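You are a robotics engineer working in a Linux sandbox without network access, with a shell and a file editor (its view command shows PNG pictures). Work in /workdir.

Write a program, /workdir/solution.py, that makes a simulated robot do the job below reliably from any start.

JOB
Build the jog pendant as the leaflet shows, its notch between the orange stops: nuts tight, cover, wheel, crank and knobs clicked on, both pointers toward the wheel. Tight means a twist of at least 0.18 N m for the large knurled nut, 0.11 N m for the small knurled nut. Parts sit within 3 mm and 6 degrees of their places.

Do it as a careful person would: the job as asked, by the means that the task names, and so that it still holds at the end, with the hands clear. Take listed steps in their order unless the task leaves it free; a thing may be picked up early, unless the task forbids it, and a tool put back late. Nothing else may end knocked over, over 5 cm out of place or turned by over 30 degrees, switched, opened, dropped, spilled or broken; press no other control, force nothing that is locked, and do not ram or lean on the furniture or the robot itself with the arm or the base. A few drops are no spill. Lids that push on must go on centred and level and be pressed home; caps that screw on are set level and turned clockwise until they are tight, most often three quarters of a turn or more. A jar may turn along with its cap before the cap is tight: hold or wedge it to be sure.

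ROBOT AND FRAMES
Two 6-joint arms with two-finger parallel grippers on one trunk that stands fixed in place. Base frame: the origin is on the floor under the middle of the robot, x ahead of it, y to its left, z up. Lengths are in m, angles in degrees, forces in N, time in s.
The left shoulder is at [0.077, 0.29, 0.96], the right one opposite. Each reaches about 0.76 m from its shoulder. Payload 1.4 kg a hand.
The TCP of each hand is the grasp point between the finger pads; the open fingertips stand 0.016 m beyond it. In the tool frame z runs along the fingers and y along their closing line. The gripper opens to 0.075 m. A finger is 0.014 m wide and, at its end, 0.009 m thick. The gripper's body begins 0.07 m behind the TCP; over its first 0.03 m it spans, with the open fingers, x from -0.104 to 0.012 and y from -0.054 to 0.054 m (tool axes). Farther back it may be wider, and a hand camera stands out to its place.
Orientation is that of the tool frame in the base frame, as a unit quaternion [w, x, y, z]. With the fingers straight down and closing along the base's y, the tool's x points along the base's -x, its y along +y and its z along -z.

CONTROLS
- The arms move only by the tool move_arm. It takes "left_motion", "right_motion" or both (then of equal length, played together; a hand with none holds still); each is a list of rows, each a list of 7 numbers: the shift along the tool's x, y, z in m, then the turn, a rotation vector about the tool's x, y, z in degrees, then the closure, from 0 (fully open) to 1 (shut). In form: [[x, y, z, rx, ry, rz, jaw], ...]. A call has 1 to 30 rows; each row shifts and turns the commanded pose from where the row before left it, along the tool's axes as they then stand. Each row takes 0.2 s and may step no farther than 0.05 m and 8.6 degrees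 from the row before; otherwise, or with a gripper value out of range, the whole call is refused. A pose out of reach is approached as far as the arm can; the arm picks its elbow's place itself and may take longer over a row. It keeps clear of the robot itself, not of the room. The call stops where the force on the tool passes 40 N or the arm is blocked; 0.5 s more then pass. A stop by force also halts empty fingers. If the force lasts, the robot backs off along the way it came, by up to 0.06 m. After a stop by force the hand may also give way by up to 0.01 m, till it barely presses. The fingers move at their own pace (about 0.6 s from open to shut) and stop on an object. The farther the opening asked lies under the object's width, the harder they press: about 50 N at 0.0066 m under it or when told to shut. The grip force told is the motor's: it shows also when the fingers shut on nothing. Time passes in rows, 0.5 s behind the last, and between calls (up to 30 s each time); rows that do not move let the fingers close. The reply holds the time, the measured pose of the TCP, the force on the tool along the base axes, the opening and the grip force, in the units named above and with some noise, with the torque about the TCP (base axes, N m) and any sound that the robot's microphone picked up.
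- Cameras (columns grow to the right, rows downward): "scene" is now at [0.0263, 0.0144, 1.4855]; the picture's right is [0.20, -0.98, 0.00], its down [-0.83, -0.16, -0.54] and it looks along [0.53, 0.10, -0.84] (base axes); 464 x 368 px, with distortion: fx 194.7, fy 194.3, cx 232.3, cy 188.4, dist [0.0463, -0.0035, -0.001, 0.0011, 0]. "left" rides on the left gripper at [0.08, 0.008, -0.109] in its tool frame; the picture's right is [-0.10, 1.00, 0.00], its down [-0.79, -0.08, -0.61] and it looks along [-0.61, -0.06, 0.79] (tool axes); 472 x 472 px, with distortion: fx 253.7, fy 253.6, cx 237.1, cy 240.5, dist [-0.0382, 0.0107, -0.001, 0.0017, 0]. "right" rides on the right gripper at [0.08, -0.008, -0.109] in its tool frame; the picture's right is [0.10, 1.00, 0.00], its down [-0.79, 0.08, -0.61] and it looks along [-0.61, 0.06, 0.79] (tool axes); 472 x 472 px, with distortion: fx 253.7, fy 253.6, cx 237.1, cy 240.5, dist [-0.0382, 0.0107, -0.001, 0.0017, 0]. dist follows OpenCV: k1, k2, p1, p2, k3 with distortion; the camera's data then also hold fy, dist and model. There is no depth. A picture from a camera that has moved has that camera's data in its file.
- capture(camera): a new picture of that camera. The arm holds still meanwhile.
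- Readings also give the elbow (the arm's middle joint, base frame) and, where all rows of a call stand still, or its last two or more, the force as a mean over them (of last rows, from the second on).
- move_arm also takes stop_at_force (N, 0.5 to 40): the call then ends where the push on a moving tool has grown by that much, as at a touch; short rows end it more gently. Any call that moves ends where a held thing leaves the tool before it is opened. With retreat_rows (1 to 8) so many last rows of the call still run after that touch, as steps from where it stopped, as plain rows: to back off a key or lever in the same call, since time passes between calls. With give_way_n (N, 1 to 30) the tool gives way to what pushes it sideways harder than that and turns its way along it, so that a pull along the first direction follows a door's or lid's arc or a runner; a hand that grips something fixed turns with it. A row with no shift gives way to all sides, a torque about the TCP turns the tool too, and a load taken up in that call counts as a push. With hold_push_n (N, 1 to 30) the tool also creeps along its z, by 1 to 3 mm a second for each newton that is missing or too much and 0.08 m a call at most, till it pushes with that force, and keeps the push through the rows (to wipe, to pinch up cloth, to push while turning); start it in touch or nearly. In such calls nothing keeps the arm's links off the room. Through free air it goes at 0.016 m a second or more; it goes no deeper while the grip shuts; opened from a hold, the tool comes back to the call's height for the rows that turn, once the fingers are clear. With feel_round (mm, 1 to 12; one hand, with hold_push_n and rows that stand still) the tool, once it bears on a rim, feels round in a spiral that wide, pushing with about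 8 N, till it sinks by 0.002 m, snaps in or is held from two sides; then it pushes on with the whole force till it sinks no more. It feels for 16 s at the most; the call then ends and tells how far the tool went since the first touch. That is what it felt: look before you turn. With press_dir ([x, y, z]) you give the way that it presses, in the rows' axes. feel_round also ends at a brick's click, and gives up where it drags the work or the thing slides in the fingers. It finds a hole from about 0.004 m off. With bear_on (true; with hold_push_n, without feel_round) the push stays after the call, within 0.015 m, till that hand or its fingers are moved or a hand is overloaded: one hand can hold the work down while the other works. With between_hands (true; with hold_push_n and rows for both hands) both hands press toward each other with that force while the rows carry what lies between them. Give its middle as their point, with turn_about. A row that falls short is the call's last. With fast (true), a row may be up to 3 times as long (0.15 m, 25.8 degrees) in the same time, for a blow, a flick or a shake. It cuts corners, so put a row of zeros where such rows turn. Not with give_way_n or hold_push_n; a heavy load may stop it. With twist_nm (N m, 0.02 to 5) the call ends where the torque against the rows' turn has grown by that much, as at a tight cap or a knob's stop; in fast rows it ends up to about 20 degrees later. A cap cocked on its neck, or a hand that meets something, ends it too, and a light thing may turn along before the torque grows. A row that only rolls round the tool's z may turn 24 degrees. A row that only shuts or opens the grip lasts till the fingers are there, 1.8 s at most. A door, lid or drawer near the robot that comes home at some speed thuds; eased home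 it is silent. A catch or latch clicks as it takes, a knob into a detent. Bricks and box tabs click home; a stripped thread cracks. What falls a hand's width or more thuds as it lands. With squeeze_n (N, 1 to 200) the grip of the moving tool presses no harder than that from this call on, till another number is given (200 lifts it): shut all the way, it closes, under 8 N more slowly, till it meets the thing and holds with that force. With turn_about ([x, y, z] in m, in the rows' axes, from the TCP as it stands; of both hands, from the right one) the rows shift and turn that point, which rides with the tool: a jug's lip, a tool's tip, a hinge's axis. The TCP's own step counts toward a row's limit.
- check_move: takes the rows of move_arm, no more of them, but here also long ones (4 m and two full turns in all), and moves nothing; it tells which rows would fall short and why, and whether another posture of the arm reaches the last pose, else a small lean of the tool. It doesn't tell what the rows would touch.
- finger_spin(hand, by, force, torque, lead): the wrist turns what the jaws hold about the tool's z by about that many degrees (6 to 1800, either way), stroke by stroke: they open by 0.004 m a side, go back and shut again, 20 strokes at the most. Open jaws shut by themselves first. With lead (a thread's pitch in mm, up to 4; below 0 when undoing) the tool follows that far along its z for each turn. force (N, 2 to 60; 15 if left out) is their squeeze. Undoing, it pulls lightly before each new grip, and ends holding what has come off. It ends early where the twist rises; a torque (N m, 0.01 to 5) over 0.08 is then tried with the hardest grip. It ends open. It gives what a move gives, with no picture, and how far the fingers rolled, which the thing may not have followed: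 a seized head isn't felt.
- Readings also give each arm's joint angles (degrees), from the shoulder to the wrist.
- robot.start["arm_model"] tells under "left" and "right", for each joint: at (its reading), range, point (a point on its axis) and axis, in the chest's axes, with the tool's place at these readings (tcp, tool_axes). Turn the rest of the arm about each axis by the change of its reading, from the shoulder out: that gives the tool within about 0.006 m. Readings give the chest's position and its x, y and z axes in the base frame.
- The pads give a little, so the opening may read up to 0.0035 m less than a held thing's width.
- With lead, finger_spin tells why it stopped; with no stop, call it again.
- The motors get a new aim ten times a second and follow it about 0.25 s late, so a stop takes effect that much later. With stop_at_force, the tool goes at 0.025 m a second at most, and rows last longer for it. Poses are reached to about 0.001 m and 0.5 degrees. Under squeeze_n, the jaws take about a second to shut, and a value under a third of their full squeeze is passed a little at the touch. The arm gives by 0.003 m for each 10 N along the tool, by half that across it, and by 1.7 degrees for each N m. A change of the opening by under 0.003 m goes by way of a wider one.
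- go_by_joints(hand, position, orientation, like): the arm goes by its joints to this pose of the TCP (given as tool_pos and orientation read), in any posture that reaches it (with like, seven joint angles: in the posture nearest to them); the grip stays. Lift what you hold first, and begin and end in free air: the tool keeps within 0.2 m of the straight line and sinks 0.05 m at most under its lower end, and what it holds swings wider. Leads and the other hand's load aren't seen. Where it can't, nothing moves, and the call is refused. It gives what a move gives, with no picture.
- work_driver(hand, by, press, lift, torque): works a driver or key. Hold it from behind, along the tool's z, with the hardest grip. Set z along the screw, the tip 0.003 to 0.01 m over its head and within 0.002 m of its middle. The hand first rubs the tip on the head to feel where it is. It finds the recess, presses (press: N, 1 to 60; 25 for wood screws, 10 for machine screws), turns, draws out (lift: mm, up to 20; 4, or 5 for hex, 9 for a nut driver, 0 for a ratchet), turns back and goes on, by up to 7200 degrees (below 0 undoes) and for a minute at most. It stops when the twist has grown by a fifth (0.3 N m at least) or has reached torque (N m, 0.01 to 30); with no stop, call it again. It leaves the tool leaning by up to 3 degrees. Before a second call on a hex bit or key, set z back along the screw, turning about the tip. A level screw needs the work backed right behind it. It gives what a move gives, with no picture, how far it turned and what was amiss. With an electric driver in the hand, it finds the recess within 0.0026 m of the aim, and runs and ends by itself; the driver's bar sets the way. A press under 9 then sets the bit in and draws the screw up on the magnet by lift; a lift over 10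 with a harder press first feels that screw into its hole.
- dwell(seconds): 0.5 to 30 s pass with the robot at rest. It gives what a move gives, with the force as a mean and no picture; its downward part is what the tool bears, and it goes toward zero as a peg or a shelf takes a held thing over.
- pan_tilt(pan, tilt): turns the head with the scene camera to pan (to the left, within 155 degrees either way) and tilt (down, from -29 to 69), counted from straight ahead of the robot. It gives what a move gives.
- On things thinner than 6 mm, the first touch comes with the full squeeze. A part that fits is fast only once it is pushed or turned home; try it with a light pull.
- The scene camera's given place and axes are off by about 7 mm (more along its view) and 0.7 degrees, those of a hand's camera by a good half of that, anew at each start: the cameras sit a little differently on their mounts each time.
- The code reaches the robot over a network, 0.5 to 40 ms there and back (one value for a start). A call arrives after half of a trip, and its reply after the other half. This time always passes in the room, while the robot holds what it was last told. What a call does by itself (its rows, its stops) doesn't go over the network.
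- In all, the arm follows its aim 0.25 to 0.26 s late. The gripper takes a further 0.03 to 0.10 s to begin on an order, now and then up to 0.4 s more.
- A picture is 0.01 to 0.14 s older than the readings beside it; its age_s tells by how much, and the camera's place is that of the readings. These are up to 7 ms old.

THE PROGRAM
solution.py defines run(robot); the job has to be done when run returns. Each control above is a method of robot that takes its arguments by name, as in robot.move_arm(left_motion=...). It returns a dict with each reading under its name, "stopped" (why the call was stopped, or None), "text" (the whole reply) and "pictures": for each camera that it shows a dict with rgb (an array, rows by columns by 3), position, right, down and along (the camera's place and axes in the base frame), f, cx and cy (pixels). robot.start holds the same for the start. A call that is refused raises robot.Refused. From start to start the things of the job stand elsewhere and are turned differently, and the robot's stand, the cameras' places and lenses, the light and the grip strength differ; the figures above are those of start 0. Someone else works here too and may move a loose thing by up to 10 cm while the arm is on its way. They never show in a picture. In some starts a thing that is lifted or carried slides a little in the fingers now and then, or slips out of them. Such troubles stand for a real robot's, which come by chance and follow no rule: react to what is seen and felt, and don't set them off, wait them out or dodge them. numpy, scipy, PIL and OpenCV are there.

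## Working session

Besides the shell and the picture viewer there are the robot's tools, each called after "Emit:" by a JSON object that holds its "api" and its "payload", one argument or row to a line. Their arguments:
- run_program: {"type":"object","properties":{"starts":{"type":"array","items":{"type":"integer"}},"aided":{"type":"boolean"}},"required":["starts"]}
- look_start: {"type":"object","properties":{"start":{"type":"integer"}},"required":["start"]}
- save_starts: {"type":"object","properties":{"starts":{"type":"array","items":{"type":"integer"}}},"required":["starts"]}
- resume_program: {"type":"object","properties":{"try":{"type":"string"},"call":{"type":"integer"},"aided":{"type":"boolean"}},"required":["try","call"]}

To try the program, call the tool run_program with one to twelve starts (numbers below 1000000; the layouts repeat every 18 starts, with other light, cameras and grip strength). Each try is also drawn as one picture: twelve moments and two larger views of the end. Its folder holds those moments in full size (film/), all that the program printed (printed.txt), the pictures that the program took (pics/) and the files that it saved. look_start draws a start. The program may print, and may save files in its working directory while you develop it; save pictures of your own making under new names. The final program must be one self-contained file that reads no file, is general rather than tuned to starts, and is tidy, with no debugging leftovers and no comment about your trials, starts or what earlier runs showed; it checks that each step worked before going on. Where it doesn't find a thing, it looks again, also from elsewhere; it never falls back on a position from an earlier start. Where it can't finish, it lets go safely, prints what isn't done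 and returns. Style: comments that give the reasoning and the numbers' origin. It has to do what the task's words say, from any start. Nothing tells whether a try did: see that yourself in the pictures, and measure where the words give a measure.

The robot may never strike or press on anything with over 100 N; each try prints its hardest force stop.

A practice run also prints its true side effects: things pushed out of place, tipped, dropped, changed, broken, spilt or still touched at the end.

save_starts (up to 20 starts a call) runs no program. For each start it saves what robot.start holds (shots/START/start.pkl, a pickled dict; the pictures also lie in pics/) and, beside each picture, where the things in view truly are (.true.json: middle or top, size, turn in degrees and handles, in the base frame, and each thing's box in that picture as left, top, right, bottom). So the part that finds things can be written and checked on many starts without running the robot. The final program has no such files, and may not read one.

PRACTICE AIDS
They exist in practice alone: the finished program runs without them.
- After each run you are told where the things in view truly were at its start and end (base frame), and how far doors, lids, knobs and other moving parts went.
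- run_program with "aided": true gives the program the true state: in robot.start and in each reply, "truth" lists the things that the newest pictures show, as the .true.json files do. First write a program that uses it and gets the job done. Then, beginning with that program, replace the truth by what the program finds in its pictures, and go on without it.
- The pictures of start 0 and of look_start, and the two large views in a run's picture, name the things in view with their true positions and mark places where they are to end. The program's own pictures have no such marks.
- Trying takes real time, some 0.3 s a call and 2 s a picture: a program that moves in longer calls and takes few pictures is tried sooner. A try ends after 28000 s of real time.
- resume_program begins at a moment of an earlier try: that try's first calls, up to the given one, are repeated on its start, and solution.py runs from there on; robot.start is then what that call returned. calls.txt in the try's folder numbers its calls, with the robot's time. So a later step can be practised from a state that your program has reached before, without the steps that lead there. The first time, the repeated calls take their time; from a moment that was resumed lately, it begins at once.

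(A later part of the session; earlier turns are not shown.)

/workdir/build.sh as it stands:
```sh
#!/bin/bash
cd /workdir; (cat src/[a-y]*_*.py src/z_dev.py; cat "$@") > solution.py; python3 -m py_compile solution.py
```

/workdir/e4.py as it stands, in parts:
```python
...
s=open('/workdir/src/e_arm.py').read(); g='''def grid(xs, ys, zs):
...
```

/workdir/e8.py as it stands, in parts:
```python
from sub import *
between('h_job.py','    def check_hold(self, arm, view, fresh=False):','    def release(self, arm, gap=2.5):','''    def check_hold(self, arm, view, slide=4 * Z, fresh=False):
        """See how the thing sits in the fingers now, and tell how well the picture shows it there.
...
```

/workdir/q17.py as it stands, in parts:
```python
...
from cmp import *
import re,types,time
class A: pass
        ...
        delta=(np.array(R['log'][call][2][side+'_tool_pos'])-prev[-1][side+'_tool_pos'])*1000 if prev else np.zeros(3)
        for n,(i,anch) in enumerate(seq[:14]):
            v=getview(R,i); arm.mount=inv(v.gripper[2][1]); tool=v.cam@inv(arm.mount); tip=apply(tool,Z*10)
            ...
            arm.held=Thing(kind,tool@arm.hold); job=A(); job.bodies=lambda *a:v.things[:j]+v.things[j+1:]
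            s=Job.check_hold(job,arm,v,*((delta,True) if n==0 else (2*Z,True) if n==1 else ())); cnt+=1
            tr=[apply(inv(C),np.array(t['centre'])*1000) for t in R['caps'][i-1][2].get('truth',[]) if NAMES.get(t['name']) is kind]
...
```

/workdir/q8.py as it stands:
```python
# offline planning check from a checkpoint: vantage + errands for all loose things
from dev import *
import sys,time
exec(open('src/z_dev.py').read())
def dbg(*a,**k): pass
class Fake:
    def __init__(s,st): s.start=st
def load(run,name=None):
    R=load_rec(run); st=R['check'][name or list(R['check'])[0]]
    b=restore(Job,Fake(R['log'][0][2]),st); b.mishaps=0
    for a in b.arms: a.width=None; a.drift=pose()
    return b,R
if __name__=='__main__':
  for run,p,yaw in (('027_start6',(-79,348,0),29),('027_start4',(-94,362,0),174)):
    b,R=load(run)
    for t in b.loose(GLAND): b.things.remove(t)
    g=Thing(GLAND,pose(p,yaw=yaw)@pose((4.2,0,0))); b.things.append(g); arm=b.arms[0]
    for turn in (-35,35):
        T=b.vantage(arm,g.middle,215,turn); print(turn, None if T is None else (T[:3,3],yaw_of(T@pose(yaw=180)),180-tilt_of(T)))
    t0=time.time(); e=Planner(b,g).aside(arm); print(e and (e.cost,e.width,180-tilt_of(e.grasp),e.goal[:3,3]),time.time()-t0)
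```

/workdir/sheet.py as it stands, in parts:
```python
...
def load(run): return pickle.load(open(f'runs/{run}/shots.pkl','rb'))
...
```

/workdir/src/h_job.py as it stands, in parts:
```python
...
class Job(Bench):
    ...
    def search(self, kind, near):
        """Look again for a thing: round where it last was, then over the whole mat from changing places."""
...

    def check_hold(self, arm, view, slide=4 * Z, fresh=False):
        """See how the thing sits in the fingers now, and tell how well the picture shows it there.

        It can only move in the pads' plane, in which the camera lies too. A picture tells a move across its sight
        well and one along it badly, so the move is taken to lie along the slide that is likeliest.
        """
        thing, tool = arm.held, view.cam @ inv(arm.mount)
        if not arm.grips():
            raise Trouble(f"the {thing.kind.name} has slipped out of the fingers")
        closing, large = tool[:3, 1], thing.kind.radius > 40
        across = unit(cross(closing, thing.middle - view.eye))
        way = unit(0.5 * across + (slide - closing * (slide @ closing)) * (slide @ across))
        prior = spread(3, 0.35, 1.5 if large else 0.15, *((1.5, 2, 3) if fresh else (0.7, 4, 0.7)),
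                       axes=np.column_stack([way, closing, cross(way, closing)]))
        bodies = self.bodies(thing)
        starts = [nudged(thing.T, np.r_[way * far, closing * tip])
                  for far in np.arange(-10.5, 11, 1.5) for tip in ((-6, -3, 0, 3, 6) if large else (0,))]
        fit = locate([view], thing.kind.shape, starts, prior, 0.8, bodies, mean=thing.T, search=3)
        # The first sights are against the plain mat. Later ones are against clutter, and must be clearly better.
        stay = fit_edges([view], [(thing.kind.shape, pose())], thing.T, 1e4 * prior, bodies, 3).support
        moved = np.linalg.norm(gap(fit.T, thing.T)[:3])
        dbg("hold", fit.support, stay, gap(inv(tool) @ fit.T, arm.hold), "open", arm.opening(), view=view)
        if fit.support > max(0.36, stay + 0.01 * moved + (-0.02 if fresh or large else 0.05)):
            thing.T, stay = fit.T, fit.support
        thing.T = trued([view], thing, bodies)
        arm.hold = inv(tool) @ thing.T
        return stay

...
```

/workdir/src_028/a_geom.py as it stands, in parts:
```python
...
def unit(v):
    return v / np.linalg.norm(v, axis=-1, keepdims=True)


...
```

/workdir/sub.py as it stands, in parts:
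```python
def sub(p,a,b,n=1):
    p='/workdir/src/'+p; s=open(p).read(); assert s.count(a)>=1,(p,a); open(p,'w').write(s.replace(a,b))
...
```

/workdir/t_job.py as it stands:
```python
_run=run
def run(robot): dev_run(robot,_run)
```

```bash
cd /workdir && cat > e9.py <<'EOF'
from sub import *
sub('h_job.py','def check_hold(self, arm, view, slide=4 * Z, fresh=False):','def check_hold(self, arm, view, slides=(4 * Z,), fresh=False):')
sub('h_job.py','way = unit(0.5 * across + (slide - closing * (slide @ closing)) * (slide @ across))','way = unit(0.5 * across + sum((slide - closing * (slide @ closing)) * (slide @ across) for slide in slides))')
EOF
python3 e9.py && ./build.sh t_job.py && cat sub.py dev.py cmp.py | head -80 && sed -i 's/s=Job.check_hold(job,arm,v,\*((delta,True) if n==0 else (2\*Z,True) if n==1 else ())); cnt+=1/hz=unit(cross(tool[:3,1],Z)); s=Job.check_hold(job,arm,v,*(eval(os.environ["A"]) if n==0 else eval(os.environ["B"]) if n==1 else ())); cnt+=1/; s/^import re,types,time/import re,types,time,os/; s/for n,(i,anch) in enumerate(seq\[:14\])/for n,(i,anch) in enumerate(seq[:8])/' q17.py
run(){ A="$1" B="$2" python3 q17.py '028_start*' > /tmp/$3.txt; }
(run '([delta,1.5*hz],True)' '([2*Z],False)' a; run '([delta,1.5*hz],True)' '([0*Z],True)' c ) & (run '([delta,3*hz],True)' '([2*Z],False)' b;  run '([delta,1.5*hz],True)' '([2*Z],True)' d) ; wait; for x in a b c d; do echo == $x; grep -E "ring|^[0-9]|start2 rotary switch # 107|start9 small|# 347|# 99|# 159|crank|knob" /tmp/$x.txt | cut -c1-70; done
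```

```text
def sub(p,a,b,n=1):
    p='/workdir/src/'+p; s=open(p).read(); assert s.count(a)>=1,(p,a); open(p,'w').write(s.replace(a,b))
def between(p,a,b,new):
    p='/workdir/src/'+p; s=open(p).read(); i=s.index(a); j=s.index(b,i) if b else len(s); open(p,'w').write(s[:i]+new+s[j:])
from rec import *
from sheet import sheet,gam
import glob as _g
for f in sorted(_g.glob('/workdir/src/[a-y]*_*.py')): exec(open(f).read())
NAMES={'back shell':SHELL,'circuit board':BOARD,'rotary switch':SWITCH,'round encoder':ENCODER,'cable gland':GLAND,'front cover':COVER,'scale ring':RING,'small knurled nut':SMALL_NUT,'large knurled nut':LARGE_NUT,'hand wheel':WHEEL,'selector knob':KNOB,'crank handle':CRANK,'board rest':REST,'ring peg':PEG,'crank block':BLOCK,'assembly cradle':CRADLE}
def truth_T(t,C=np.eye(4)):
    k=NAMES[t['name']]; T=pose(np.array(t['centre'])*1000,yaw=t['yaw']+90)
    c=k.shape.corners; T=T@pose(-(c.min(0)*[1,1,0]+c.max(0))/2)
    return inv(C)@T
def draw(v,items,scale=2,g=0.6,bodies=()):
    im=cv2.resize(gam(v.rgb,g),None,fx=scale,fy=scale,interpolation=cv2.INTER_CUBIC)
    for it in items:
        _,uv,_=v.edges([it[:2]],bodies)
        for u in uv: cv2.circle(im,tuple(np.round(((u+.5)*scale-.5)*8).astype(int)),5,it[2] if len(it)>2 else (255,0,255),-1,cv2.LINE_AA,3)
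    return im[::-1,::-1]
def mkview(R,m,C):
    p=R['pic'](m[1]); v=View(p,inv(C)@m[2],[(s,inv(m[3])@T) for s,T in fingers_at(m[4])+[(PALM,pose())]]); v.rgb=p['rgb']; v.hand=m[5]; return v
def dbg(*a,**k): pass
KN={k.name:k for k in LOOSE_KINDS+[CRADLE]}
def getview(R,i):
    d=R['views'][i]; p=R['pic'](i); v=View(p,d['cam'],list(zip([FINGERS[-1],FINGERS[1],PALM],d['gripper']))); v.rgb=p['rgb']; v.index=i
    v.things=[(KN[n].shape,T) for n,T in d['things']]; v.named=d['things']; return v
def show(run,ids,cols=3,crop=None,scale=1,edges=True,g=0.6):
    R=load_rec(run) if isinstance(run,str) else run; ims=[]
    for i in ids:
        if i in R['views']:
            v=getview(R,i); im=cv2.resize(gam(v.rgb,g),None,fx=scale,fy=scale,interpolation=cv2.INTER_CUBIC)
            for k,it in enumerate(v.things if edges else []):
                _,uv,_=v.edges([it],v.things[:k]+v.things[k+1:])
                for u in uv: cv2.circle(im,tuple(np.round(((u+.5)*scale-.5)*8).astype(int)),4,(255,0,255) if k else (0,200,255),-1,cv2.LINE_AA,3)
        else: im=cv2.resize(gam(R['pic'](i)['rgb'],g),None,fx=scale,fy=scale,interpolation=cv2.INTER_CUBIC)
        if crop: im=im[int(crop[1]*scale):int(crop[3]*scale),int(crop[0]*scale):int(crop[2]*scale)]
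        im=np.ascontiguousarray(im[::-1,::-1]); cv2.putText(im,str(i),(4,16),0,.55,(255,255,0),2); ims.append(im)
    sheet(ims,min(cols,len(ims)))
# cmp.py RUN name from to : estimate vs truth per view
from dev import *
import sys
def cradle_of(R):
    for l in R['log']:
        for t in l[2].get('truth',[]):
            if 'cradle' in t['name']: return pose(np.r_[np.array(t['centre'][:2])*1000,740])
def rows(R,name,a=0,b=9999):
    C=cradle_of(R); k=[n for n,kk in NAMES.items() if kk.name==name][0]
    for i in sorted(R['views']):
        if a<=i<=b:
            tr=[t for t in R['caps'][i-1][2].get('truth',[]) if t['name']==k]
            for n,T in R['views'][i]['things']:
                if n==name:
                    c=KN[n].shape.corners; mid=apply(T,(c.min(0)*[1,1,0]+c.max(0))/2)
                    for t in tr:
                        p=apply(inv(C),np.array(t['centre'])*1000)
                        if np.linalg.norm(p-mid)<12: yield i,p,mid-p,wrap(t['yaw']+90),wrap(yaw_of(T)-t['yaw']-90),t['tilt'],tilt_of(T)
if __name__=='__main__':
    R=load_rec(sys.argv[1]); last=None
    for r in rows(R,sys.argv[2],int(sys.argv[3]),int(sys.argv[4])):
        print('#%d'%r[0],r[1].round(),'err',r[2].round(1),'yaw %d err %.1f tilt %d/%.1f'%r[3:])
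== a
start0 encoder # 159 old 2.5/2.9 new 1.0/1.5 support 0.59 0.59 0.62
start10 scale ring # 331 old 1.6/2.5 new 3.2/4.1 support 0.49 0.48 0.5
start11 knob # 489 old 3.0/3.3 new 2.4/2.7 support 0.62 0.62 0.63
start11 knob # 521 old 2.5/2.8 new 2.4/2.7 support 0.66 0.6 0.62
start11 crank # 546 old 3.1/3.8 new 3.6/4.2 support 0.53 0.49 0.5
start2 rotary switch # 107 old 5.5/5.9 new 2.4/3.0 support 0.55 0.44 0
start4 rotary switch # 99 old 3.0/3.3 new 2.4/2.8 support 0.55 0.53 0.
start4 scale ring # 236 old 1.7/2.1 new 1.9/2.4 support 0.54 0.56 0.58
start4 small nut # 347 old 0.6/0.9 new 2.2/2.5 support 0.45 0.58 0.6
start9 scale ring # 225 old 1.0/1.6 new 2.3/2.7 support 0.53 0.65 0.65
start9 small nut # 252 old 6.4/6.7 new 0.9/1.2 support 0.57 0.59 0.62
73 [1.38 1.26] [1.01 1.03] 0.3141936746290805
== b
start0 encoder # 159 old 2.5/2.9 new 1.4/1.8 support 0.58 0.59 0.61
start10 scale ring # 331 old 1.6/2.5 new 3.2/4.1 support 0.49 0.48 0.5
start11 knob # 489 old 3.0/3.3 new 2.5/2.8 support 0.62 0.61 0.63
start11 knob # 521 old 2.5/2.8 new 2.3/2.6 support 0.66 0.6 0.62
start11 crank # 546 old 3.1/3.8 new 3.8/4.4 support 0.53 0.49 0.5
start2 rotary switch # 107 old 5.5/5.9 new 2.8/3.3 support 0.55 0.44 0
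start4 rotary switch # 99 old 3.0/3.3 new 2.6/2.9 support 0.55 0.53 0.
start4 small nut # 347 old 0.6/0.9 new 2.3/2.5 support 0.47 0.58 0.59
start9 scale ring # 225 old 1.0/1.6 new 2.3/2.7 support 0.53 0.65 0.65
start9 small nut # 252 old 6.4/6.7 new 0.9/1.2 support 0.57 0.59 0.62
73 [1.38 1.28] [1.01 1.01] 0.3144304778386204
== c
start0 encoder # 159 old 2.5/2.9 new 0.9/1.3 support 0.59 0.59 0.62
start10 scale ring # 331 old 1.6/2.5 new 2.8/3.6 support 0.49 0.49 0.5
start11 knob # 489 old 3.0/3.3 new 2.5/2.7 support 0.62 0.61 0.63
start11 knob # 521 old 2.5/2.8 new 2.4/2.7 support 0.66 0.61 0.62
start11 crank # 546 old 3.1/3.8 new 3.7/4.4 support 0.53 0.48 0.5
start2 rotary switch # 107 old 5.5/5.9 new 2.4/3.0 support 0.55 0.44 0
start4 rotary switch # 99 old 3.0/3.3 new 2.3/2.7 support 0.55 0.54 0.
start4 scale ring # 236 old 1.7/2.1 new 2.1/2.6 support 0.54 0.55 0.58
start9 small nut # 252 old 6.4/6.7 new 0.8/1.1 support 0.57 0.59 0.62
73 [1.38 1.21] [1.01 0.95] 0.2967925317201897
== d
start0 encoder # 159 old 2.5/2.9 new 0.8/1.2 support 0.59 0.59 0.62
start10 scale ring # 331 old 1.6/2.5 new 3.5/4.1 support 0.49 0.54 0.5
start11 knob # 489 old 3.0/3.3 new 2.5/2.7 support 0.62 0.61 0.63
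start11 knob # 521 old 2.5/2.8 new 2.5/2.8 support 0.66 0.61 0.62
start11 crank # 546 old 3.1/3.8 new 3.8/4.4 support 0.53 0.49 0.5
start2 rotary switch # 107 old 5.5/5.9 new 2.4/2.9 support 0.55 0.45 0
start4 rotary switch # 99 old 3.0/3.3 new 2.0/2.3 support 0.55 0.54 0.
start4 scale ring # 236 old 1.7/2.1 new 1.9/2.4 support 0.54 0.56 0.58
start4 small nut # 347 old 0.6/0.9 new 2.2/2.5 support 0.45 0.58 0.6
start9 scale ring # 225 old 1.0/1.6 new 1.8/2.4 support 0.53 0.62 0.63
start9 small nut # 252 old 6.4/6.7 new 0.8/1.2 support 0.57 0.59 0.62
73 [1.38 1.23] [1.01 0.94] 0.297003032264769
```

```bash
cd /workdir && cat q16.py; python3 q16.py 2>&1 | cut -c1-150 | head -150
```

```text
from dev import *
import pickle,collections,sys
out=pickle.load(open('landings.pkl','rb'))
AX=dict(zip(('near switch','far switch','encoder','near nut','far nut','large nut','ring','wheel','near knob','far knob','cover','shell','board','gland','crank'),(-44,-10,46,-44,-10,46,46,46,-44,-10,0,0,6.4,-88.5,46)))
for name in sys.argv[1:]:
    g=collections.defaultdict(list)
    for o in out:
        if o['name']==name and o['run'].startswith('028') and o['what']!='shoved' and o['push']>3:
            g[round(o['true'][2])].append((o['true'][0]-AX[name],o['true'][1],o['tilt']))
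    print(name)
    for z in sorted(g):
        c=collections.Counter((int(round(x)),int(round(y))) for x,y,_ in g[z])
        print('  z',z,'n',len(g[z]),' '.join(f'{x},{y}'+(f'*{n}' if n>1 else '') for (x,y),n in c.most_common(14)))
```

```bash
cd /workdir && cat q15.py; python3 q16.py 'near switch' 'far switch' encoder 'near nut' 'far nut' 'large nut' ring wheel 'near knob' 'far knob' cover shell board gland crank 2>&1 | cut -c1-170 | head -150; python3 - <<'EOF'
import pickle,collections
out=pickle.load(open('/workdir/landings.pkl','rb'))
print(collections.Counter((o['run'][:3]) for o in out)); print(out[0])
EOF
```

```text
# landings vs truth -> landings.pkl
from cmp import *
import re,pickle
out=[]
for d in sorted(glob.glob('/workdir/runs/02[78]*')):
    run=d.split('/')[-1]; R=load_rec(run); C=cradle_of(R); L=open(d+'/log.txt').read().split('\n')
    if C is None: continue
    i=None; n=0
    for l in L:
        m=re.search(r'errand (.*?) (left|right).*lean (\S+)',l)
        if m: n+=1; lean=float(m.group(3))
        m=re.search(r'hold .* #(\d+)',l)
        if m: i=int(m.group(1))
        m=re.search(r's (landed|entered|shoved) ([a-z ]*?) (\d+ )?\[(.*?)\] (\S+)',l)
        if not m: continue
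        name=m.group(2); seat=[s for s in SEATS if s.name==name][0]; V=R['views'][i]; tool=V['cam']@V['gripper'][2]; tip=apply(tool,Z*10)
        tr=[(np.linalg.norm(apply(inv(C),np.array(t['centre'])*1000)-tip),t) for t in R['caps'][i-1][2].get('truth',[]) if NAMES.get(t['name']) is seat.kind]
        if not tr: continue
        t=min(tr,key=lambda x:x[0])[1]; p=apply(inv(C),np.array(t['centre'])*1000); c=seat.kind.shape.corners
        est=min([apply(T,(c.min(0)*[1,1,0]+c.max(0))/2) for nn,T in V['things'] if nn==seat.kind.name],key=lambda e:np.linalg.norm(e-tip))
        out.append(dict(run=run,n=n,lean=lean,what=m.group(1),name=name,miss=np.array(m.group(4).split(),float),push=float(m.group(5)),true=p,est=est,sight=unit(est-V['cam'][:3,3]),tilt=t['tilt'],pic=i,call=int(l.split()[0])))
pickle.dump(out,open('landings.pkl','wb'))
import collections
g=collections.defaultdict(list)
for o in out: g[o['name']].append(o)
for name,os in g.items():
    hops=collections.Counter((o['run'],o['n']) for o in os if o['what']=='landed')
    first={}
    for o in os: first.setdefault((o['run'],o['n']),o)
    e=np.array([(o['est']-o['true'])@o['sight'] for o in first.values()])
    print(name,'hops',sorted(hops.values()),'along err',np.sort(e).round(1))
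near switch
  z 43 n 4 0,0*2 0,-1 1,0
  z 45 n 1 1,0
  z 47 n 4 3,-1 1,-1 2,-1 1,0
  z 48 n 2 4,-2 5,-1
far switch
  z 43 n 3 -1,-1 1,-1 1,0
  z 48 n 1 2,-1
encoder
  z 46 n 5 1,-1*2 0,-2 1,0 1,-2
  z 50 n 2 3,-3 2,-2
near nut
  z 52 n 3 0,0*3
  z 53 n 1 3,-1
  z 54 n 2 3,-2*2
  z 55 n 1 1,2
  z 56 n 1 2,2
  z 57 n 12 3,-2*2 2,3*2 3,-1*2 3,3 5,-1 4,-1 5,-2 2,-1 3,0
  z 58 n 18 2,0*5 5,-1*3 4,0*2 3,0*2 6,-2*2 2,-1*2 6,-1 5,-2
  z 60 n 171 1,0*18 2,1*14 0,1*14 -1,1*12 -2,1*10 2,-2*10 0,0*10 3,1*10 -1,0*9 -1,2*8 2,0*7 1,1*5 -2,0*4 1,2*4
  z 61 n 26 -1,3*7 0,1*4 0,2*4 -1,4*2 4,1*2 1,0 3,-1 -1,1 -1,2 0,4 3,1 3,2
  z 62 n 2 3,1 5,1
  z 63 n 2 2,3*2
  z 64 n 1 3,3
  z 65 n 2 4,5*2
  z 66 n 2 -2,5*2
  z 67 n 12 3,5*4 -4,0 7,-1 -3,3 2,5 3,6 4,7 6,8 4,6
far nut
  z 53 n 1 0,-1
  z 55 n 1 1,-1
large nut
  z 58 n 2 0,0*2
  z 63 n 1 3,2
ring
  z 48 n 2 0,-1*2
  z 61 n 2 -4,2*2
  z 62 n 9 -5,1*3 -3,1*2 -4,1*2 -5,2 -4,0
  z 71 n 1 -7,2
wheel
  z 67 n 1 0,-1
near knob
  z 61 n 2 0,0*2
far knob
  z 61 n 1 -1,0
cover
  z 39 n 2 0,-1 0,1
  z 40 n 39 -1,0*9 0,0*8 -1,-1*6 0,-1*5 1,-1*4 0,1*3 1,0*2 -1,1 1,1
  z 41 n 35 -1,0*11 0,0*9 0,1*6 0,-1*3 -1,-1*3 -1,1*2 1,0
  z 42 n 1 -1,1
  z 44 n 1 -1,1
  z 47 n 2 1,0*2
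  z 50 n 5 -1,1 2,-1 3,-1 0,1 -1,0
  z 51 n 1 3,1
  z 52 n 1 2,1
  z 53 n 2 -1,2 -1,3
  z 54 n 4 -1,0 1,1 -2,2 1,2
  z 55 n 23 5,-1*2 -2,0*2 2,0*2 4,0*2 -2,2*2 6,0 0,-1 3,-1 -1,0 0,1 1,1 3,2 2,2 3,1
  z 56 n 26 1,-1*3 2,-1*2 1,3*2 3,0*2 -4,0*2 -2,2*2 -1,2 -2,0 3,-2 -1,3 0,2 1,0 -1,0 3,1
  z 57 n 1 -3,0
  z 59 n 2 5,-3 -6,1
  z 60 n 9 -5,0*2 -5,1*2 3,-2 -3,2 -6,0 -1,5 -2,0
shell
  z 23 n 1 0,0
  z 24 n 1 0,0
board
  z 30 n 5 0,-1*2 -1,-1 0,0 1,0
gland
  z 25 n 2 0,0*2
  z 26 n 4 0,0*4
  z 35 n 6 0,0*4 0,-1*2
  z 36 n 5 0,1*3 0,-1*2
  z 38 n 17 2,1*4 2,0*3 4,0*3 2,-1*2 0,-1 4,-1 6,-2 0,0 -2,1
  z 39 n 11 2,-2*2 2,0*2 2,-1*2 0,-1*2 4,-2 0,0 -2,0
crank
  z 79 n 1 -1,-16
Counter({'028': 1040, '027': 63})
{'run': '027_start0', 'n': 3, 'lean': 0.0, 'what': 'shoved', 'name': 'near switch', 'miss': array([-0.8, -0.6, -6.2,  0. , -0.1,  0. ]), 'push': 11.6, 'true': array([-42.,   0.,  48.]), 'est': array([-42.74569343,   0.70980897,  49.31379484]), 'sight': array([ 0.57122114, -0.04251849, -0.8196942 ]), 'tilt': 0, 'pic': 97, 'call': 235}
```

```bash
cd /workdir && for r in runs/02[78]_*; do echo "== $r"; grep -E "errand|landed|entered|shoved|pressed|DONE|TROUBLE" $r/log.txt | awk '{ $1="";$2=""; print }' | python3 -c "
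import sys,re
o=[];cur=''
for l in sys.stdin:
    l=l.strip()
    if l.startswith('errand'): cur=re.match(r'errand (.*?) (left|right)',l).group(1)+': '
    elif l.startswith(('landed','entered','shoved')):
        m=re.search(r'\[(.*?)\]',l).group(1).split(); cur+=l[0].upper()+'%.0f '%-float(m[2])
    elif l.startswith('pressed'): cur+='p'
    elif cur:
        o.append(cur[:110]+('OK' if l.startswith('DONE') else 'TROUBLE')); cur=''
print(' | '.join(o[:24]))
"; done
```

```text
== runs/027_start0
shell: OK | board: OK | near switch: S6 S6 S6 S6 S1 OK | far switch: S-0 OK | encoder: S-1 OK | gland: S13 S13 S13 S13 S13 S13 S13 OK | cover: OK | ring: OK | near nut: OK | far nut: S2 OK | large nut: TROUBLE | large nut: OK | wheel: OK | near knob: S-2 OK
== runs/027_start2

== runs/027_start4
shell: OK | board: OK | near switch: S0 OK | far switch: S3 OK | encoder: S-0 OK
== runs/027_start6
shell: TROUBLE | shell: OK | board: OK | near switch: S0 TROUBLE | near switch: S7 S6 S6 S6 S6 S7 S2 TROUBLE | near switch: S8 S8 S8 S8 S8 S8 S8 S8 S8 S8 S4 TROUBLE | near switch: S-0 OK | far switch: S4 S-0 OK | encoder: S-0 OK
== runs/027_start7
shell: OK | board: S8 S10 OK | near switch: S1 OK | far switch: S2 OK | encoder: S-1 OK | gland: S10 S12 OK | cover: OK | ring: TROUBLE | ring: OK | near nut: OK | far nut: S0 OK | large nut: OK | wheel: OK | near knob: OK | far knob: OK | crank: OK
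== runs/027_start9
shell: S0 OK | board: OK | near switch: S5 S5 S6 S5 S1 OK | far switch: S1 OK | encoder: S-1 OK | gland: S12 S12 S9 S12 S12 OK | cover: OK
== runs/028_start0
shell: L0 E0 OK | board: TROUBLE | board: L0 E0 OK | near switch: L1 S1 OK | far switch: L0 S0 OK | encoder: L5 L5 L1 S1 OK | gland: L13 L2 E-0 OK | cover: TROUBLE
== runs/028_start10
shell: L1 E1 OK | board: L-0 E-0 OK | near switch: L5 L1 S0 OK | far switch: L0 S0 OK | encoder: TROUBLE | encoder: L1 S1 OK | gland: L14 L11 L14 S14 L14 L14 L14 S14 L14 L14 L14 S14 L14 L14 L14 S14 L11 L14 L14 S14 L14 L14 L14 S14 L14 L14TROUBLE | gland: L13 L10 E9 TROUBLE | gland: L10 E10 S9 L13 L13 S13 L10 E10 S-1 OK | cover: L19 E18 L6 E-0 OK | ring: L25 L18 L14 L15 L14 L14 L14 L15 S15 L14 L14 L14 L14 L24 L13 L13 L13 L14 S14 L14 L14 L14 S3 OK | near nut: L6 E5 S6 L5 E2 S2 L5 E1 S1 L5 E2 S2 TROUBLE | near nut: L7 E7 S7 L7 E7 S7 L7 E6 S6 L7 E7 S7 L13 L7 E7 S6 L7 E7 S7 L7 E7 S7 L7 E6 S7 L7 E7 S7 L7 E7 S7 L13 L7TROUBLE | near nut: L8 E8 S8 L8 E8 S8 L8 E8 S8 L8 E8 S8 L8 E8 S8 L8 E8 S9 L9 E9 S9 L8 E8 S8 L8 E8 S9 L8 E8 S8 L8 E8 S8 LTROUBLE | near nut: L8 E8 S8 L8 E8 S8 L8 E8 S8 L8 E8 S8 L8 E8 S8 L8 E8 S8 L8 E8 S8 L8 E8 S8 L8 E8 S7 L8 E8 S8 L8 E8 S8 LTROUBLE | near nut: L8 E8 S9 L8 E8 S8 L8 E8 S8 L8 E8 S8 L8 E7 S7 L8 E8 S7 L8 E7 S7 L7 E7 S7 L8 E8 S7 L7 E7 S7 L8 E8 S7 LTROUBLE | near nut: L8 E8 S8 TROUBLE | near nut: L7 E6 S6 L6 E6 S6 L6 E6 S6 L7 E7 S6 L6 E6 S6 L7 E7 S7 L7 E7 S7 L12 L6 E6 S6 L6 E6 S6 L7 E6 S6 L7 E7 TROUBLE | near nut: L8 E8 S8 L8 E8 S8 L8 E8 S8 L8 E8 S8 L8 E8 S8 L8 E8 S8 L8 E8 S8 L8 E8 S8 L8 E8 S8 L8 E8 S8 L9 E8 S8 LTROUBLE
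== runs/028_start11
shell: L0 E0 OK | board: L1 E0 OK | near switch: L1 S1 OK | far switch: L0 S0 OK | encoder: L-1 S-2 OK | gland: L1 E-0 OK | cover: L23 E20 L18 L6 E1 S0 OK | ring: L17 L5 E1 OK | near nut: L4 E-1 OK | far nut: L4 E4 S-0 OK | large nut: L5 E-0 OK | wheel: L1 E-0 OK | near knob: L1 E1 OK | far knob: L2 E1 OK | crank: L-0 E-0 OK
== runs/028_start2
shell: L0 E0 OK | board: TROUBLE | board: L-0 E-0 OK | near switch: L0 L-2 L-3 S-4 L-1 S-4 L-2 L-1 S-1 OK | far switch: L-1 S-1 OK | encoder: L1 S0 OK | gland: L9 E-1 OK | cover: L24 E23 L15 L16 L3 E2 ppS1 L16 L17 L16 pppS2 L23 L17 L5 E2 ppS1 L8 E2 ppS1 L4 E2 ppS1 L17 S16 L21 L16 LTROUBLE | cover: L25 E20 L6 E2 ppS0 L7 E1 ppS0 L17 pppS11 L10 E8 ppS1 L10 E2 ppS1 L5 E2 ppS1 L16 L5 E2 ppS0 L17 ppS13 L8TROUBLE | cover: L28 E20 L16 L16 L2 E2 pS1 L2 E1 pS1 L2 E1 pS1 L16 pS14 L14 E13 S12 L14 L16 ppS11 L6 E1 ppS1 L5 E2 ppS1 TROUBLE | cover: L33 E22 L18 L22 L21 L8 E2 ppS1 L4 E2 ppS2 L17 S16 L5 E2 ppS1 L17 L4 E2 ppS1 L5 E2 ppS1 L18 L5 E2 ppS1 LTROUBLE | cover: L26 E23 L5 E2 ppS1 L17 L4 E2 ppS1 L4 E2 ppS1 L21 L5 E3 ppS2 L17 L17 L16 pppS2 L17 L4 E2 pppS1 L4 E1 ppSTROUBLE | cover: L28 E22 L8 E2 pppS1 L6 E2 pppS1 L16 pppS6 L6 E2 pppS1 L6 E2 ppS1 L6 E2 ppS1 L16 L14 L4 E3 ppS2 L3 E2 ppTROUBLE | cover: L23 E18 L9 E1 pS0 L7 E0 pS0 L6 E0 pS0 L6 E0 pS0 L4 E1 pS0 L5 E1 pS0 L3 E-0 pS0 L4 E1 pS1 L16 L22 L2 E-0TROUBLE | cover: L23 E18 L16 L4 E2 ppS1 L5 E1 ppS1 L5 E1 ppS1 L7 E2 ppS1 L6 E2 ppS1 L16 L8 E2 ppS1 L8 E1 ppS1 L10 E1 ppSTROUBLE
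== runs/028_start4
shell: L0 E0 OK | board: L1 E0 OK | near switch: L2 S2 OK | far switch: L5 L1 S1 OK | encoder: L1 S1 OK | gland: L13 L13 L12 S13 L10 E10 S10 L13 L1 E-1 OK | cover: L28 E14 L8 E1 OK | ring: L13 L3 E1 OK | near nut: L-1 E-1 OK | far nut: TROUBLE | far nut: TROUBLE | far nut: L3 E-0 OK | large nut: TROUBLE | large nut: L6 E6 S6 L1 E1 OK | wheel: TROUBLE
== runs/028_start9
shell: L1 E1 OK | board: L0 E-0 OK | near switch: L-0 S-1 OK | far switch: L1 S0 OK | encoder: L-1 S-1 OK | gland: L13 L13 L13 S13 L3 E3 OK | cover: L25 E22 L10 E1 S0 OK | ring: L18 L5 E1 OK | near nut: L19 L19 L19 S19 L19 L4 E4 S4 L19 S19 L19 L19 L9 E9 S9 L8 E8 S7 L9 E9 S9 L19 S19 L9 E9 S9 L19 L8 E8 STROUBLE | near nut: TROUBLE | near nut: TROUBLE | near nut: L11 E10 S10 L12 L13 S12 L10 E8 S8 L9 E8 S8 L8 E8 S8 L9 E8 S8 L13 L9 E8 S8 L9 E8 S8 L10 E8 S8 L10 E8 TROUBLE | near nut: TROUBLE
```

```bash
cd /workdir && grep -h " seated " runs/02[78]_*/log.txt | python3 -c "
import sys,re,collections
g=collections.defaultdict(list)
for l in sys.stdin:
    m=re.search(r'seated (.*?) (-?\d\.\d\d) \[(.*?)\]',l); v=[float(x) for x in m.group(3).split()]
    g[m.group(1)].append('%s(%.1f,%.1f,%.0f)'%(m.group(2)[1:],(v[0]**2+v[1]**2)**.5,v[2],(v[3]**2+v[4]**2)**.5))
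for k,v in g.items(): print(k,' '.join(sorted(v)))
"; grep -h TROUBLE runs/028_*/log.txt | cut -c12-110 | sort | uniq -c | sort -rn
```

```text
back shell .59(0.3,-0.0,1) .60(0.3,0.0,1) .60(0.3,0.1,1) .65(0.3,-0.1,0) .65(0.3,0.2,1) .65(0.5,0.1,1) .65(0.6,0.2,1) .66(0.2,0.3,1) .66(0.4,0.1,1) .67(0.4,0.2,1) .68(0.2,0.1,1)
circuit board .60(0.4,-0.3,0) .61(0.2,-0.3,0) .61(0.6,-0.4,0) .63(0.3,0.2,0) .63(1.1,0.2,1) .64(0.3,-0.1,0) .65(0.4,-0.5,0) .66(0.5,0.1,0) .66(0.6,-0.3,0) .66(0.6,-0.5,0) .68(0.5,-0.3,0)
rotary switch .32(1.8,0.7,2) .48(0.6,0.9,1) .48(0.9,0.5,2) .49(0.5,0.6,1) .50(0.4,0.8,2) .52(0.4,1.0,0) .54(0.3,0.3,1) .54(0.7,2.2,1) .56(0.6,2.0,0) .57(0.3,0.5,1) .58(0.3,0.9,1) .58(0.4,0.9,1) .58(0.5,1.0,1) .59(0.1,1.5,0) .59(0.4,0.7,1) .60(0.2,0.8,1) .60(0.4,1.1,1) .60(0.5,0.4,1) .60(0.6,0.9,1) .60(0.6,1.1,1) .60(0.8,0.4,2) .61(0.7,1.8,1) .62(0.4,0.7,1) .65(0.3,1.4,1)
encoder .53(0.7,0.6,0) .55(0.6,1.5,0) .58(0.6,1.4,1) .59(0.6,0.5,1) .60(0.9,0.2,0) .61(0.5,0.3,1) .62(0.5,-0.2,1) .62(0.7,0.1,1) .63(0.9,0.1,0) .64(0.6,1.0,0) .65(0.2,0.7,0)
cable gland .51(0.7,-1.0,5) .52(0.7,0.5,4) .54(0.5,0.1,4) .55(0.1,-0.2,3) .55(0.2,-0.5,4) .56(0.6,-1.6,4) .57(0.4,-0.3,4) .57(0.4,-0.5,4) .59(0.2,-0.4,4) .59(0.3,0.1,2)
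front cover .52(0.9,0.8,0) .55(0.6,-0.4,1) .62(0.2,-0.5,2) .63(0.3,0.5,0) .63(0.9,1.0,1) .65(0.4,-0.1,1) .65(0.7,0.8,1) .66(0.4,0.3,1)
scale ring .45(0.8,3.6,5) .62(0.3,1.0,0) .63(0.7,0.3,1) .64(0.7,0.5,1) .67(0.2,1.2,2) .67(0.7,1.4,1) .68(0.5,1.1,2)
small nut .50(0.1,1.5,4) .52(1.1,0.5,9) .60(0.5,0.4,6) .62(0.4,0.1,4) .63(0.3,-0.0,3) .63(0.5,-0.2,4) .63(0.5,0.4,3) .63(0.6,0.4,5) .63(0.8,-0.1,4) .63(0.9,0.1,4) .64(0.2,0.3,3) .65(0.2,0.3,3) .65(0.9,0.2,3) .66(0.5,0.0,2) .66(0.5,0.4,4) .66(0.6,0.3,2) .67(0.6,0.6,3) .68(0.5,0.2,3) .71(0.1,2.4,3) .71(0.6,2.3,5)
large nut .00(0.0,0.0,0) .50(0.4,-0.3,4) .53(0.9,-0.4,3) .58(0.5,-0.5,1) .60(0.4,-0.5,1) .61(0.0,-0.6,2) .61(0.6,-0.2,2) .61(0.6,-0.5,1) .61(0.9,-0.2,1) .61(0.9,-0.3,3) .63(0.1,-0.5,2) .63(1.5,2.3,13)
hand wheel .53(0.2,0.4,1) .60(0.4,0.3,1) .62(0.5,0.3,1) .62(0.8,-0.2,0)
knob .48(0.4,-0.7,2) .49(0.4,-0.5,1) .49(1.1,-0.0,4) .50(0.9,0.4,0) .50(1.4,-0.6,4) .71(0.9,0.3,2) .71(0.9,0.5,3)
crank .50(0.7,1.0,1) .51(0.9,0.1,2) .53(0.0,0.8,1)
      8 TROUBLE the near nut does not go into its place
      8 TROUBLE the cover does not go into its place
      7 TROUBLE no arm can take the front cover to its place
      4 TROUBLE the right arm was stopped: stopped in row 8 (right hand): the force on the tool passed its 
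      4 TROUBLE the right arm was stopped: stopped in row 5 (right hand): the force on the tool passed its 
      3 TROUBLE the right arm was stopped: stopped in row 2 (right hand): the force on the tool passed its 
      3 TROUBLE the right arm was stopped: stopped in row 10 (right hand): the force on the tool passed its
      3 TROUBLE the right arm was stopped: out of reach
      2 TROUBLE the right arm was stopped: stopped in row 9 (right hand): the force on the tool passed its 
      2 TROUBLE the right arm was stopped: stopped in row 7 (right hand): the force on the tool passed its 
      2 TROUBLE the right arm was stopped: stopped in row 4 (right hand): the force on the tool passed its 
      2 TROUBLE the right arm was stopped: stopped in row 3 (right hand): the force on the tool passed its 
      2 TROUBLE the left arm was stopped: stopped in row 6 (left hand): the held thing left the tool; the c
      2 TROUBLE the fingers did not get the small nut properly
      2 TROUBLE no arm can take the small nut to its place
      1 TROUBLE the rotary switch is no longer where it was
      1 TROUBLE the right arm was stopped: stopped in row 1 (right hand): the force on the tool passed its 
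      1 TROUBLE the left arm was stopped: stopped in row 8 (left hand): the held thing left the tool; the c
      1 TROUBLE the left arm was stopped: stopped in row 6 (left hand): the force on the tool passed its li
      1 TROUBLE the left arm was stopped: stopped in row 5 (left hand): the arm was blocked; the commanded 
      1 TROUBLE the left arm cannot reach [-60.   3.  90.]
      1 TROUBLE the left arm cannot reach [-40.   1.  93.]
      1 TROUBLE the gland does not go into its place
      1 TROUBLE the fingers did not get the rotary switch properly
      1 TROUBLE the fingers did not get the large nut properly
      1 TROUBLE the fingers are not round the small nut
      1 TROUBLE the fingers are not round the circuit board
      1 TROUBLE the circuit board is no longer where it was
```

```bash
cd /workdir && cat q14.py; python3 q14.py '0[12]*' 2>&1 | cut -c1-220 | tail -40; cat q13.py; cat q11.py | head -50
```

```text
from dev import *
import re,sys
for d in sorted(glob.glob('/workdir/runs/'+sys.argv[1])):
    run=d.split('/')[-1]
    try: R=load_rec(run); L=open(d+'/log.txt').read().split('\n')
    except Exception: continue
    name=None; g=None; ng=0; side='left'; n0=R.get('n0',0)
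    for l in L:
        m=re.search(r'(errand|relay) (.*?) (left|right)',l)
        if m: name=m.group(2); side=m.group(3)
        if re.search(r's grip ',l): g=int(l.split()[0])-n0; ng+=1
        if g and (('left the tool' in l and '>>' in l) or 'slipped' in l):
            i=int(l.split()[0])-n0
            while R['log'][i][0]=='capture': i-=1
            a,b=R['log'][g][2],R['log'][i][2]
            print(run,name,'grip#',ng,'call',i,'dt %.1f'%(b['time_s']-a['time_s']),'moved',((np.array(b[side+'_tool_pos'])-a[side+'_tool_pos'])*1000).round(),l[10:60])
019_start5 shell grip# 1 call 94 dt 4.0 moved [-6. -0. 49.]    >> move_arm stopped in row 6 (left hand): the h
021_start13 None grip# 1 call 200 dt 234.9 moved [  93. -272. -141.]    >> move_arm stopped in row 7 (left hand): the h
022_start5 encoder grip# 6 call 339 dt 4.2 moved [-4. -3. 64.]    >> move_arm stopped in row 6 (left hand): the h
023_start1 near nut grip# 12 call 814 dt 86.4 moved [-201. -197.  192.]    >> move_arm heard: pop stopped in row 14 (left 
023_start3 near nut grip# 13 call 1187 dt 388.0 moved [-11.  -7.  -3.]    >> move_arm stopped in row 8 (left hand): the h
023_start3 near nut grip# 13 call 1188 dt 389.1 moved [-15.  -6.   1.]    >> move_arm stopped in row 1 (left hand): the h
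023_start5 near nut grip# 11 call 663 dt 139.3 moved [-177. -121.  191.]    >> move_arm stopped in row 14 (left hand): the 
023_start5 near nut grip# 11 call 767 dt 305.7 moved [-177. -121.  191.]    >> move_arm stopped in row 14 (left hand): the 
026_start5 near nut grip# 1 call 261 dt 372.5 moved [-178. -120.  196.]    >> move_arm stopped in row 10 (left hand): the 
026_start5 near nut grip# 1 call 267 dt 381.4 moved [-178. -120.  196.]    >> move_arm stopped in row 7 (left hand): the h
026_start5 large nut grip# 4 call 571 dt 185.8 moved [ 53. 211.  52.]    >> move_arm stopped in row 10 (left hand): the 
026_start5 large nut grip# 4 call 577 dt 193.5 moved [ 32. 221.  56.]    >> move_arm stopped in row 4 (left hand): the h
027_start6 shell grip# 2 call 136 dt 3.8 moved [-11.  -1.  44.]    >> move_arm stopped in row 6 (left hand): the h
028_start0 cover grip# 10 call 560 dt 8.2 moved [  4. 104.  89.]    >> move_arm stopped in row 8 (left hand): the h
028_start10 encoder grip# 7 call 407 dt 4.2 moved [-12.   2.  46.]    >> move_arm stopped in row 6 (left hand): the h
028_start9 near nut grip# 15 call 1205 dt 322.6 moved [-30.  12.  11.]    >> move_arm stopped in row 6 (left hand): the h
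from dev import *
import collections
rows=[]
for d in sorted(glob.glob('/workdir/runs/02[4-8]*')):
    run=d.split('/')[-1]
    try: R=load_rec(run)
    except Exception as e: continue
    st=[]; per=collections.defaultdict(list)
    for i,(n,k,r) in enumerate(R['log']):
        if n!='move_arm': continue
        side='left' if 'left_motion' in k else 'right'
        q=r[side+'_joint angles']; F=np.array(r[side+'_contact_force']); p=np.array(r[side+'_tool_pos']); b=unit(p[:2]-(0.06,0.3 if side=='left' else -0.3))
        if r['stopped'] and 'passed' in r['stopped']: st.append((i,side[0],round(q[3])))
        if p[2]>0.83: per[side[0],int(min(q[3],70)//10)].append(abs(F[:2]@b))
    print(run,st[:6],len(st)); print('   ',' '.join(f"{k[0]}{k[1]}0:{np.percentile(v,95):.0f}({len(v)})" for k,v in sorted(per.items()) if k[1]<6))
from q8 import *
from layouts import layout
b,R=load('027_start0'); room,edges,mat=b.room,b.edges,b.mat
def bench(s):
    L=layout(s); C=pose(np.r_[pickle.load(open('cradles.pkl','rb'))[s],740]); j=Job(Fake(R['log'][0][2])); j.room,j.edges,j.mat=room,edges,mat
    for a in j.arms: a.base=inv(C)
    j.things+=[Thing(NAMES[t['name']],truth_T(t,C)) for t in L if 'cradle' not in t['name']]
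    for t in j.things[1:]:
        if t.T[2,3]<2.5: t.T[2,3]=0
    return j
if __name__=='__main__':
  print(edges)
  for s,kind,p in ((10,SWITCH,(92,368)),(11,GLAND,(74,375)),(4,GLAND,(-98,362)),(13,RING,(137,-282)),(8,SMALL_NUT,(40,-295))):
    j=bench(s); t=min(j.loose(kind),key=lambda t:np.linalg.norm(t.middle[:2]-p)); P=Planner(j,t); arm=j.nearer_arm(t.middle)
    print(s,kind.name,t.T[:3,3],[(o.kind.name,(o.T[:3,3]-t.T[:3,3]).round()) for o in j.things if o is not t and np.linalg.norm(o.middle-t.middle)<75], 'bearing',arm.bearing(t.middle))
    rows=[]
    for lean in (0,20,30,35,40,45,50):
        for c,g,w in grasps(t,lean):
            T=t.T@g; q=arm.solve(T,margin=4)
            if q is not None: rows.append((j.overshoot(T),lean,wrap(yaw_of(T@pose(yaw=180))),c,P.room_for(T,w,(3,4.5,7))[0],q[2],q[4],q[5]))
    rows=np.array(rows); print(rows[np.argsort(np.maximum(rows[:,0],0)-rows[:,4])[:4]].round())
```

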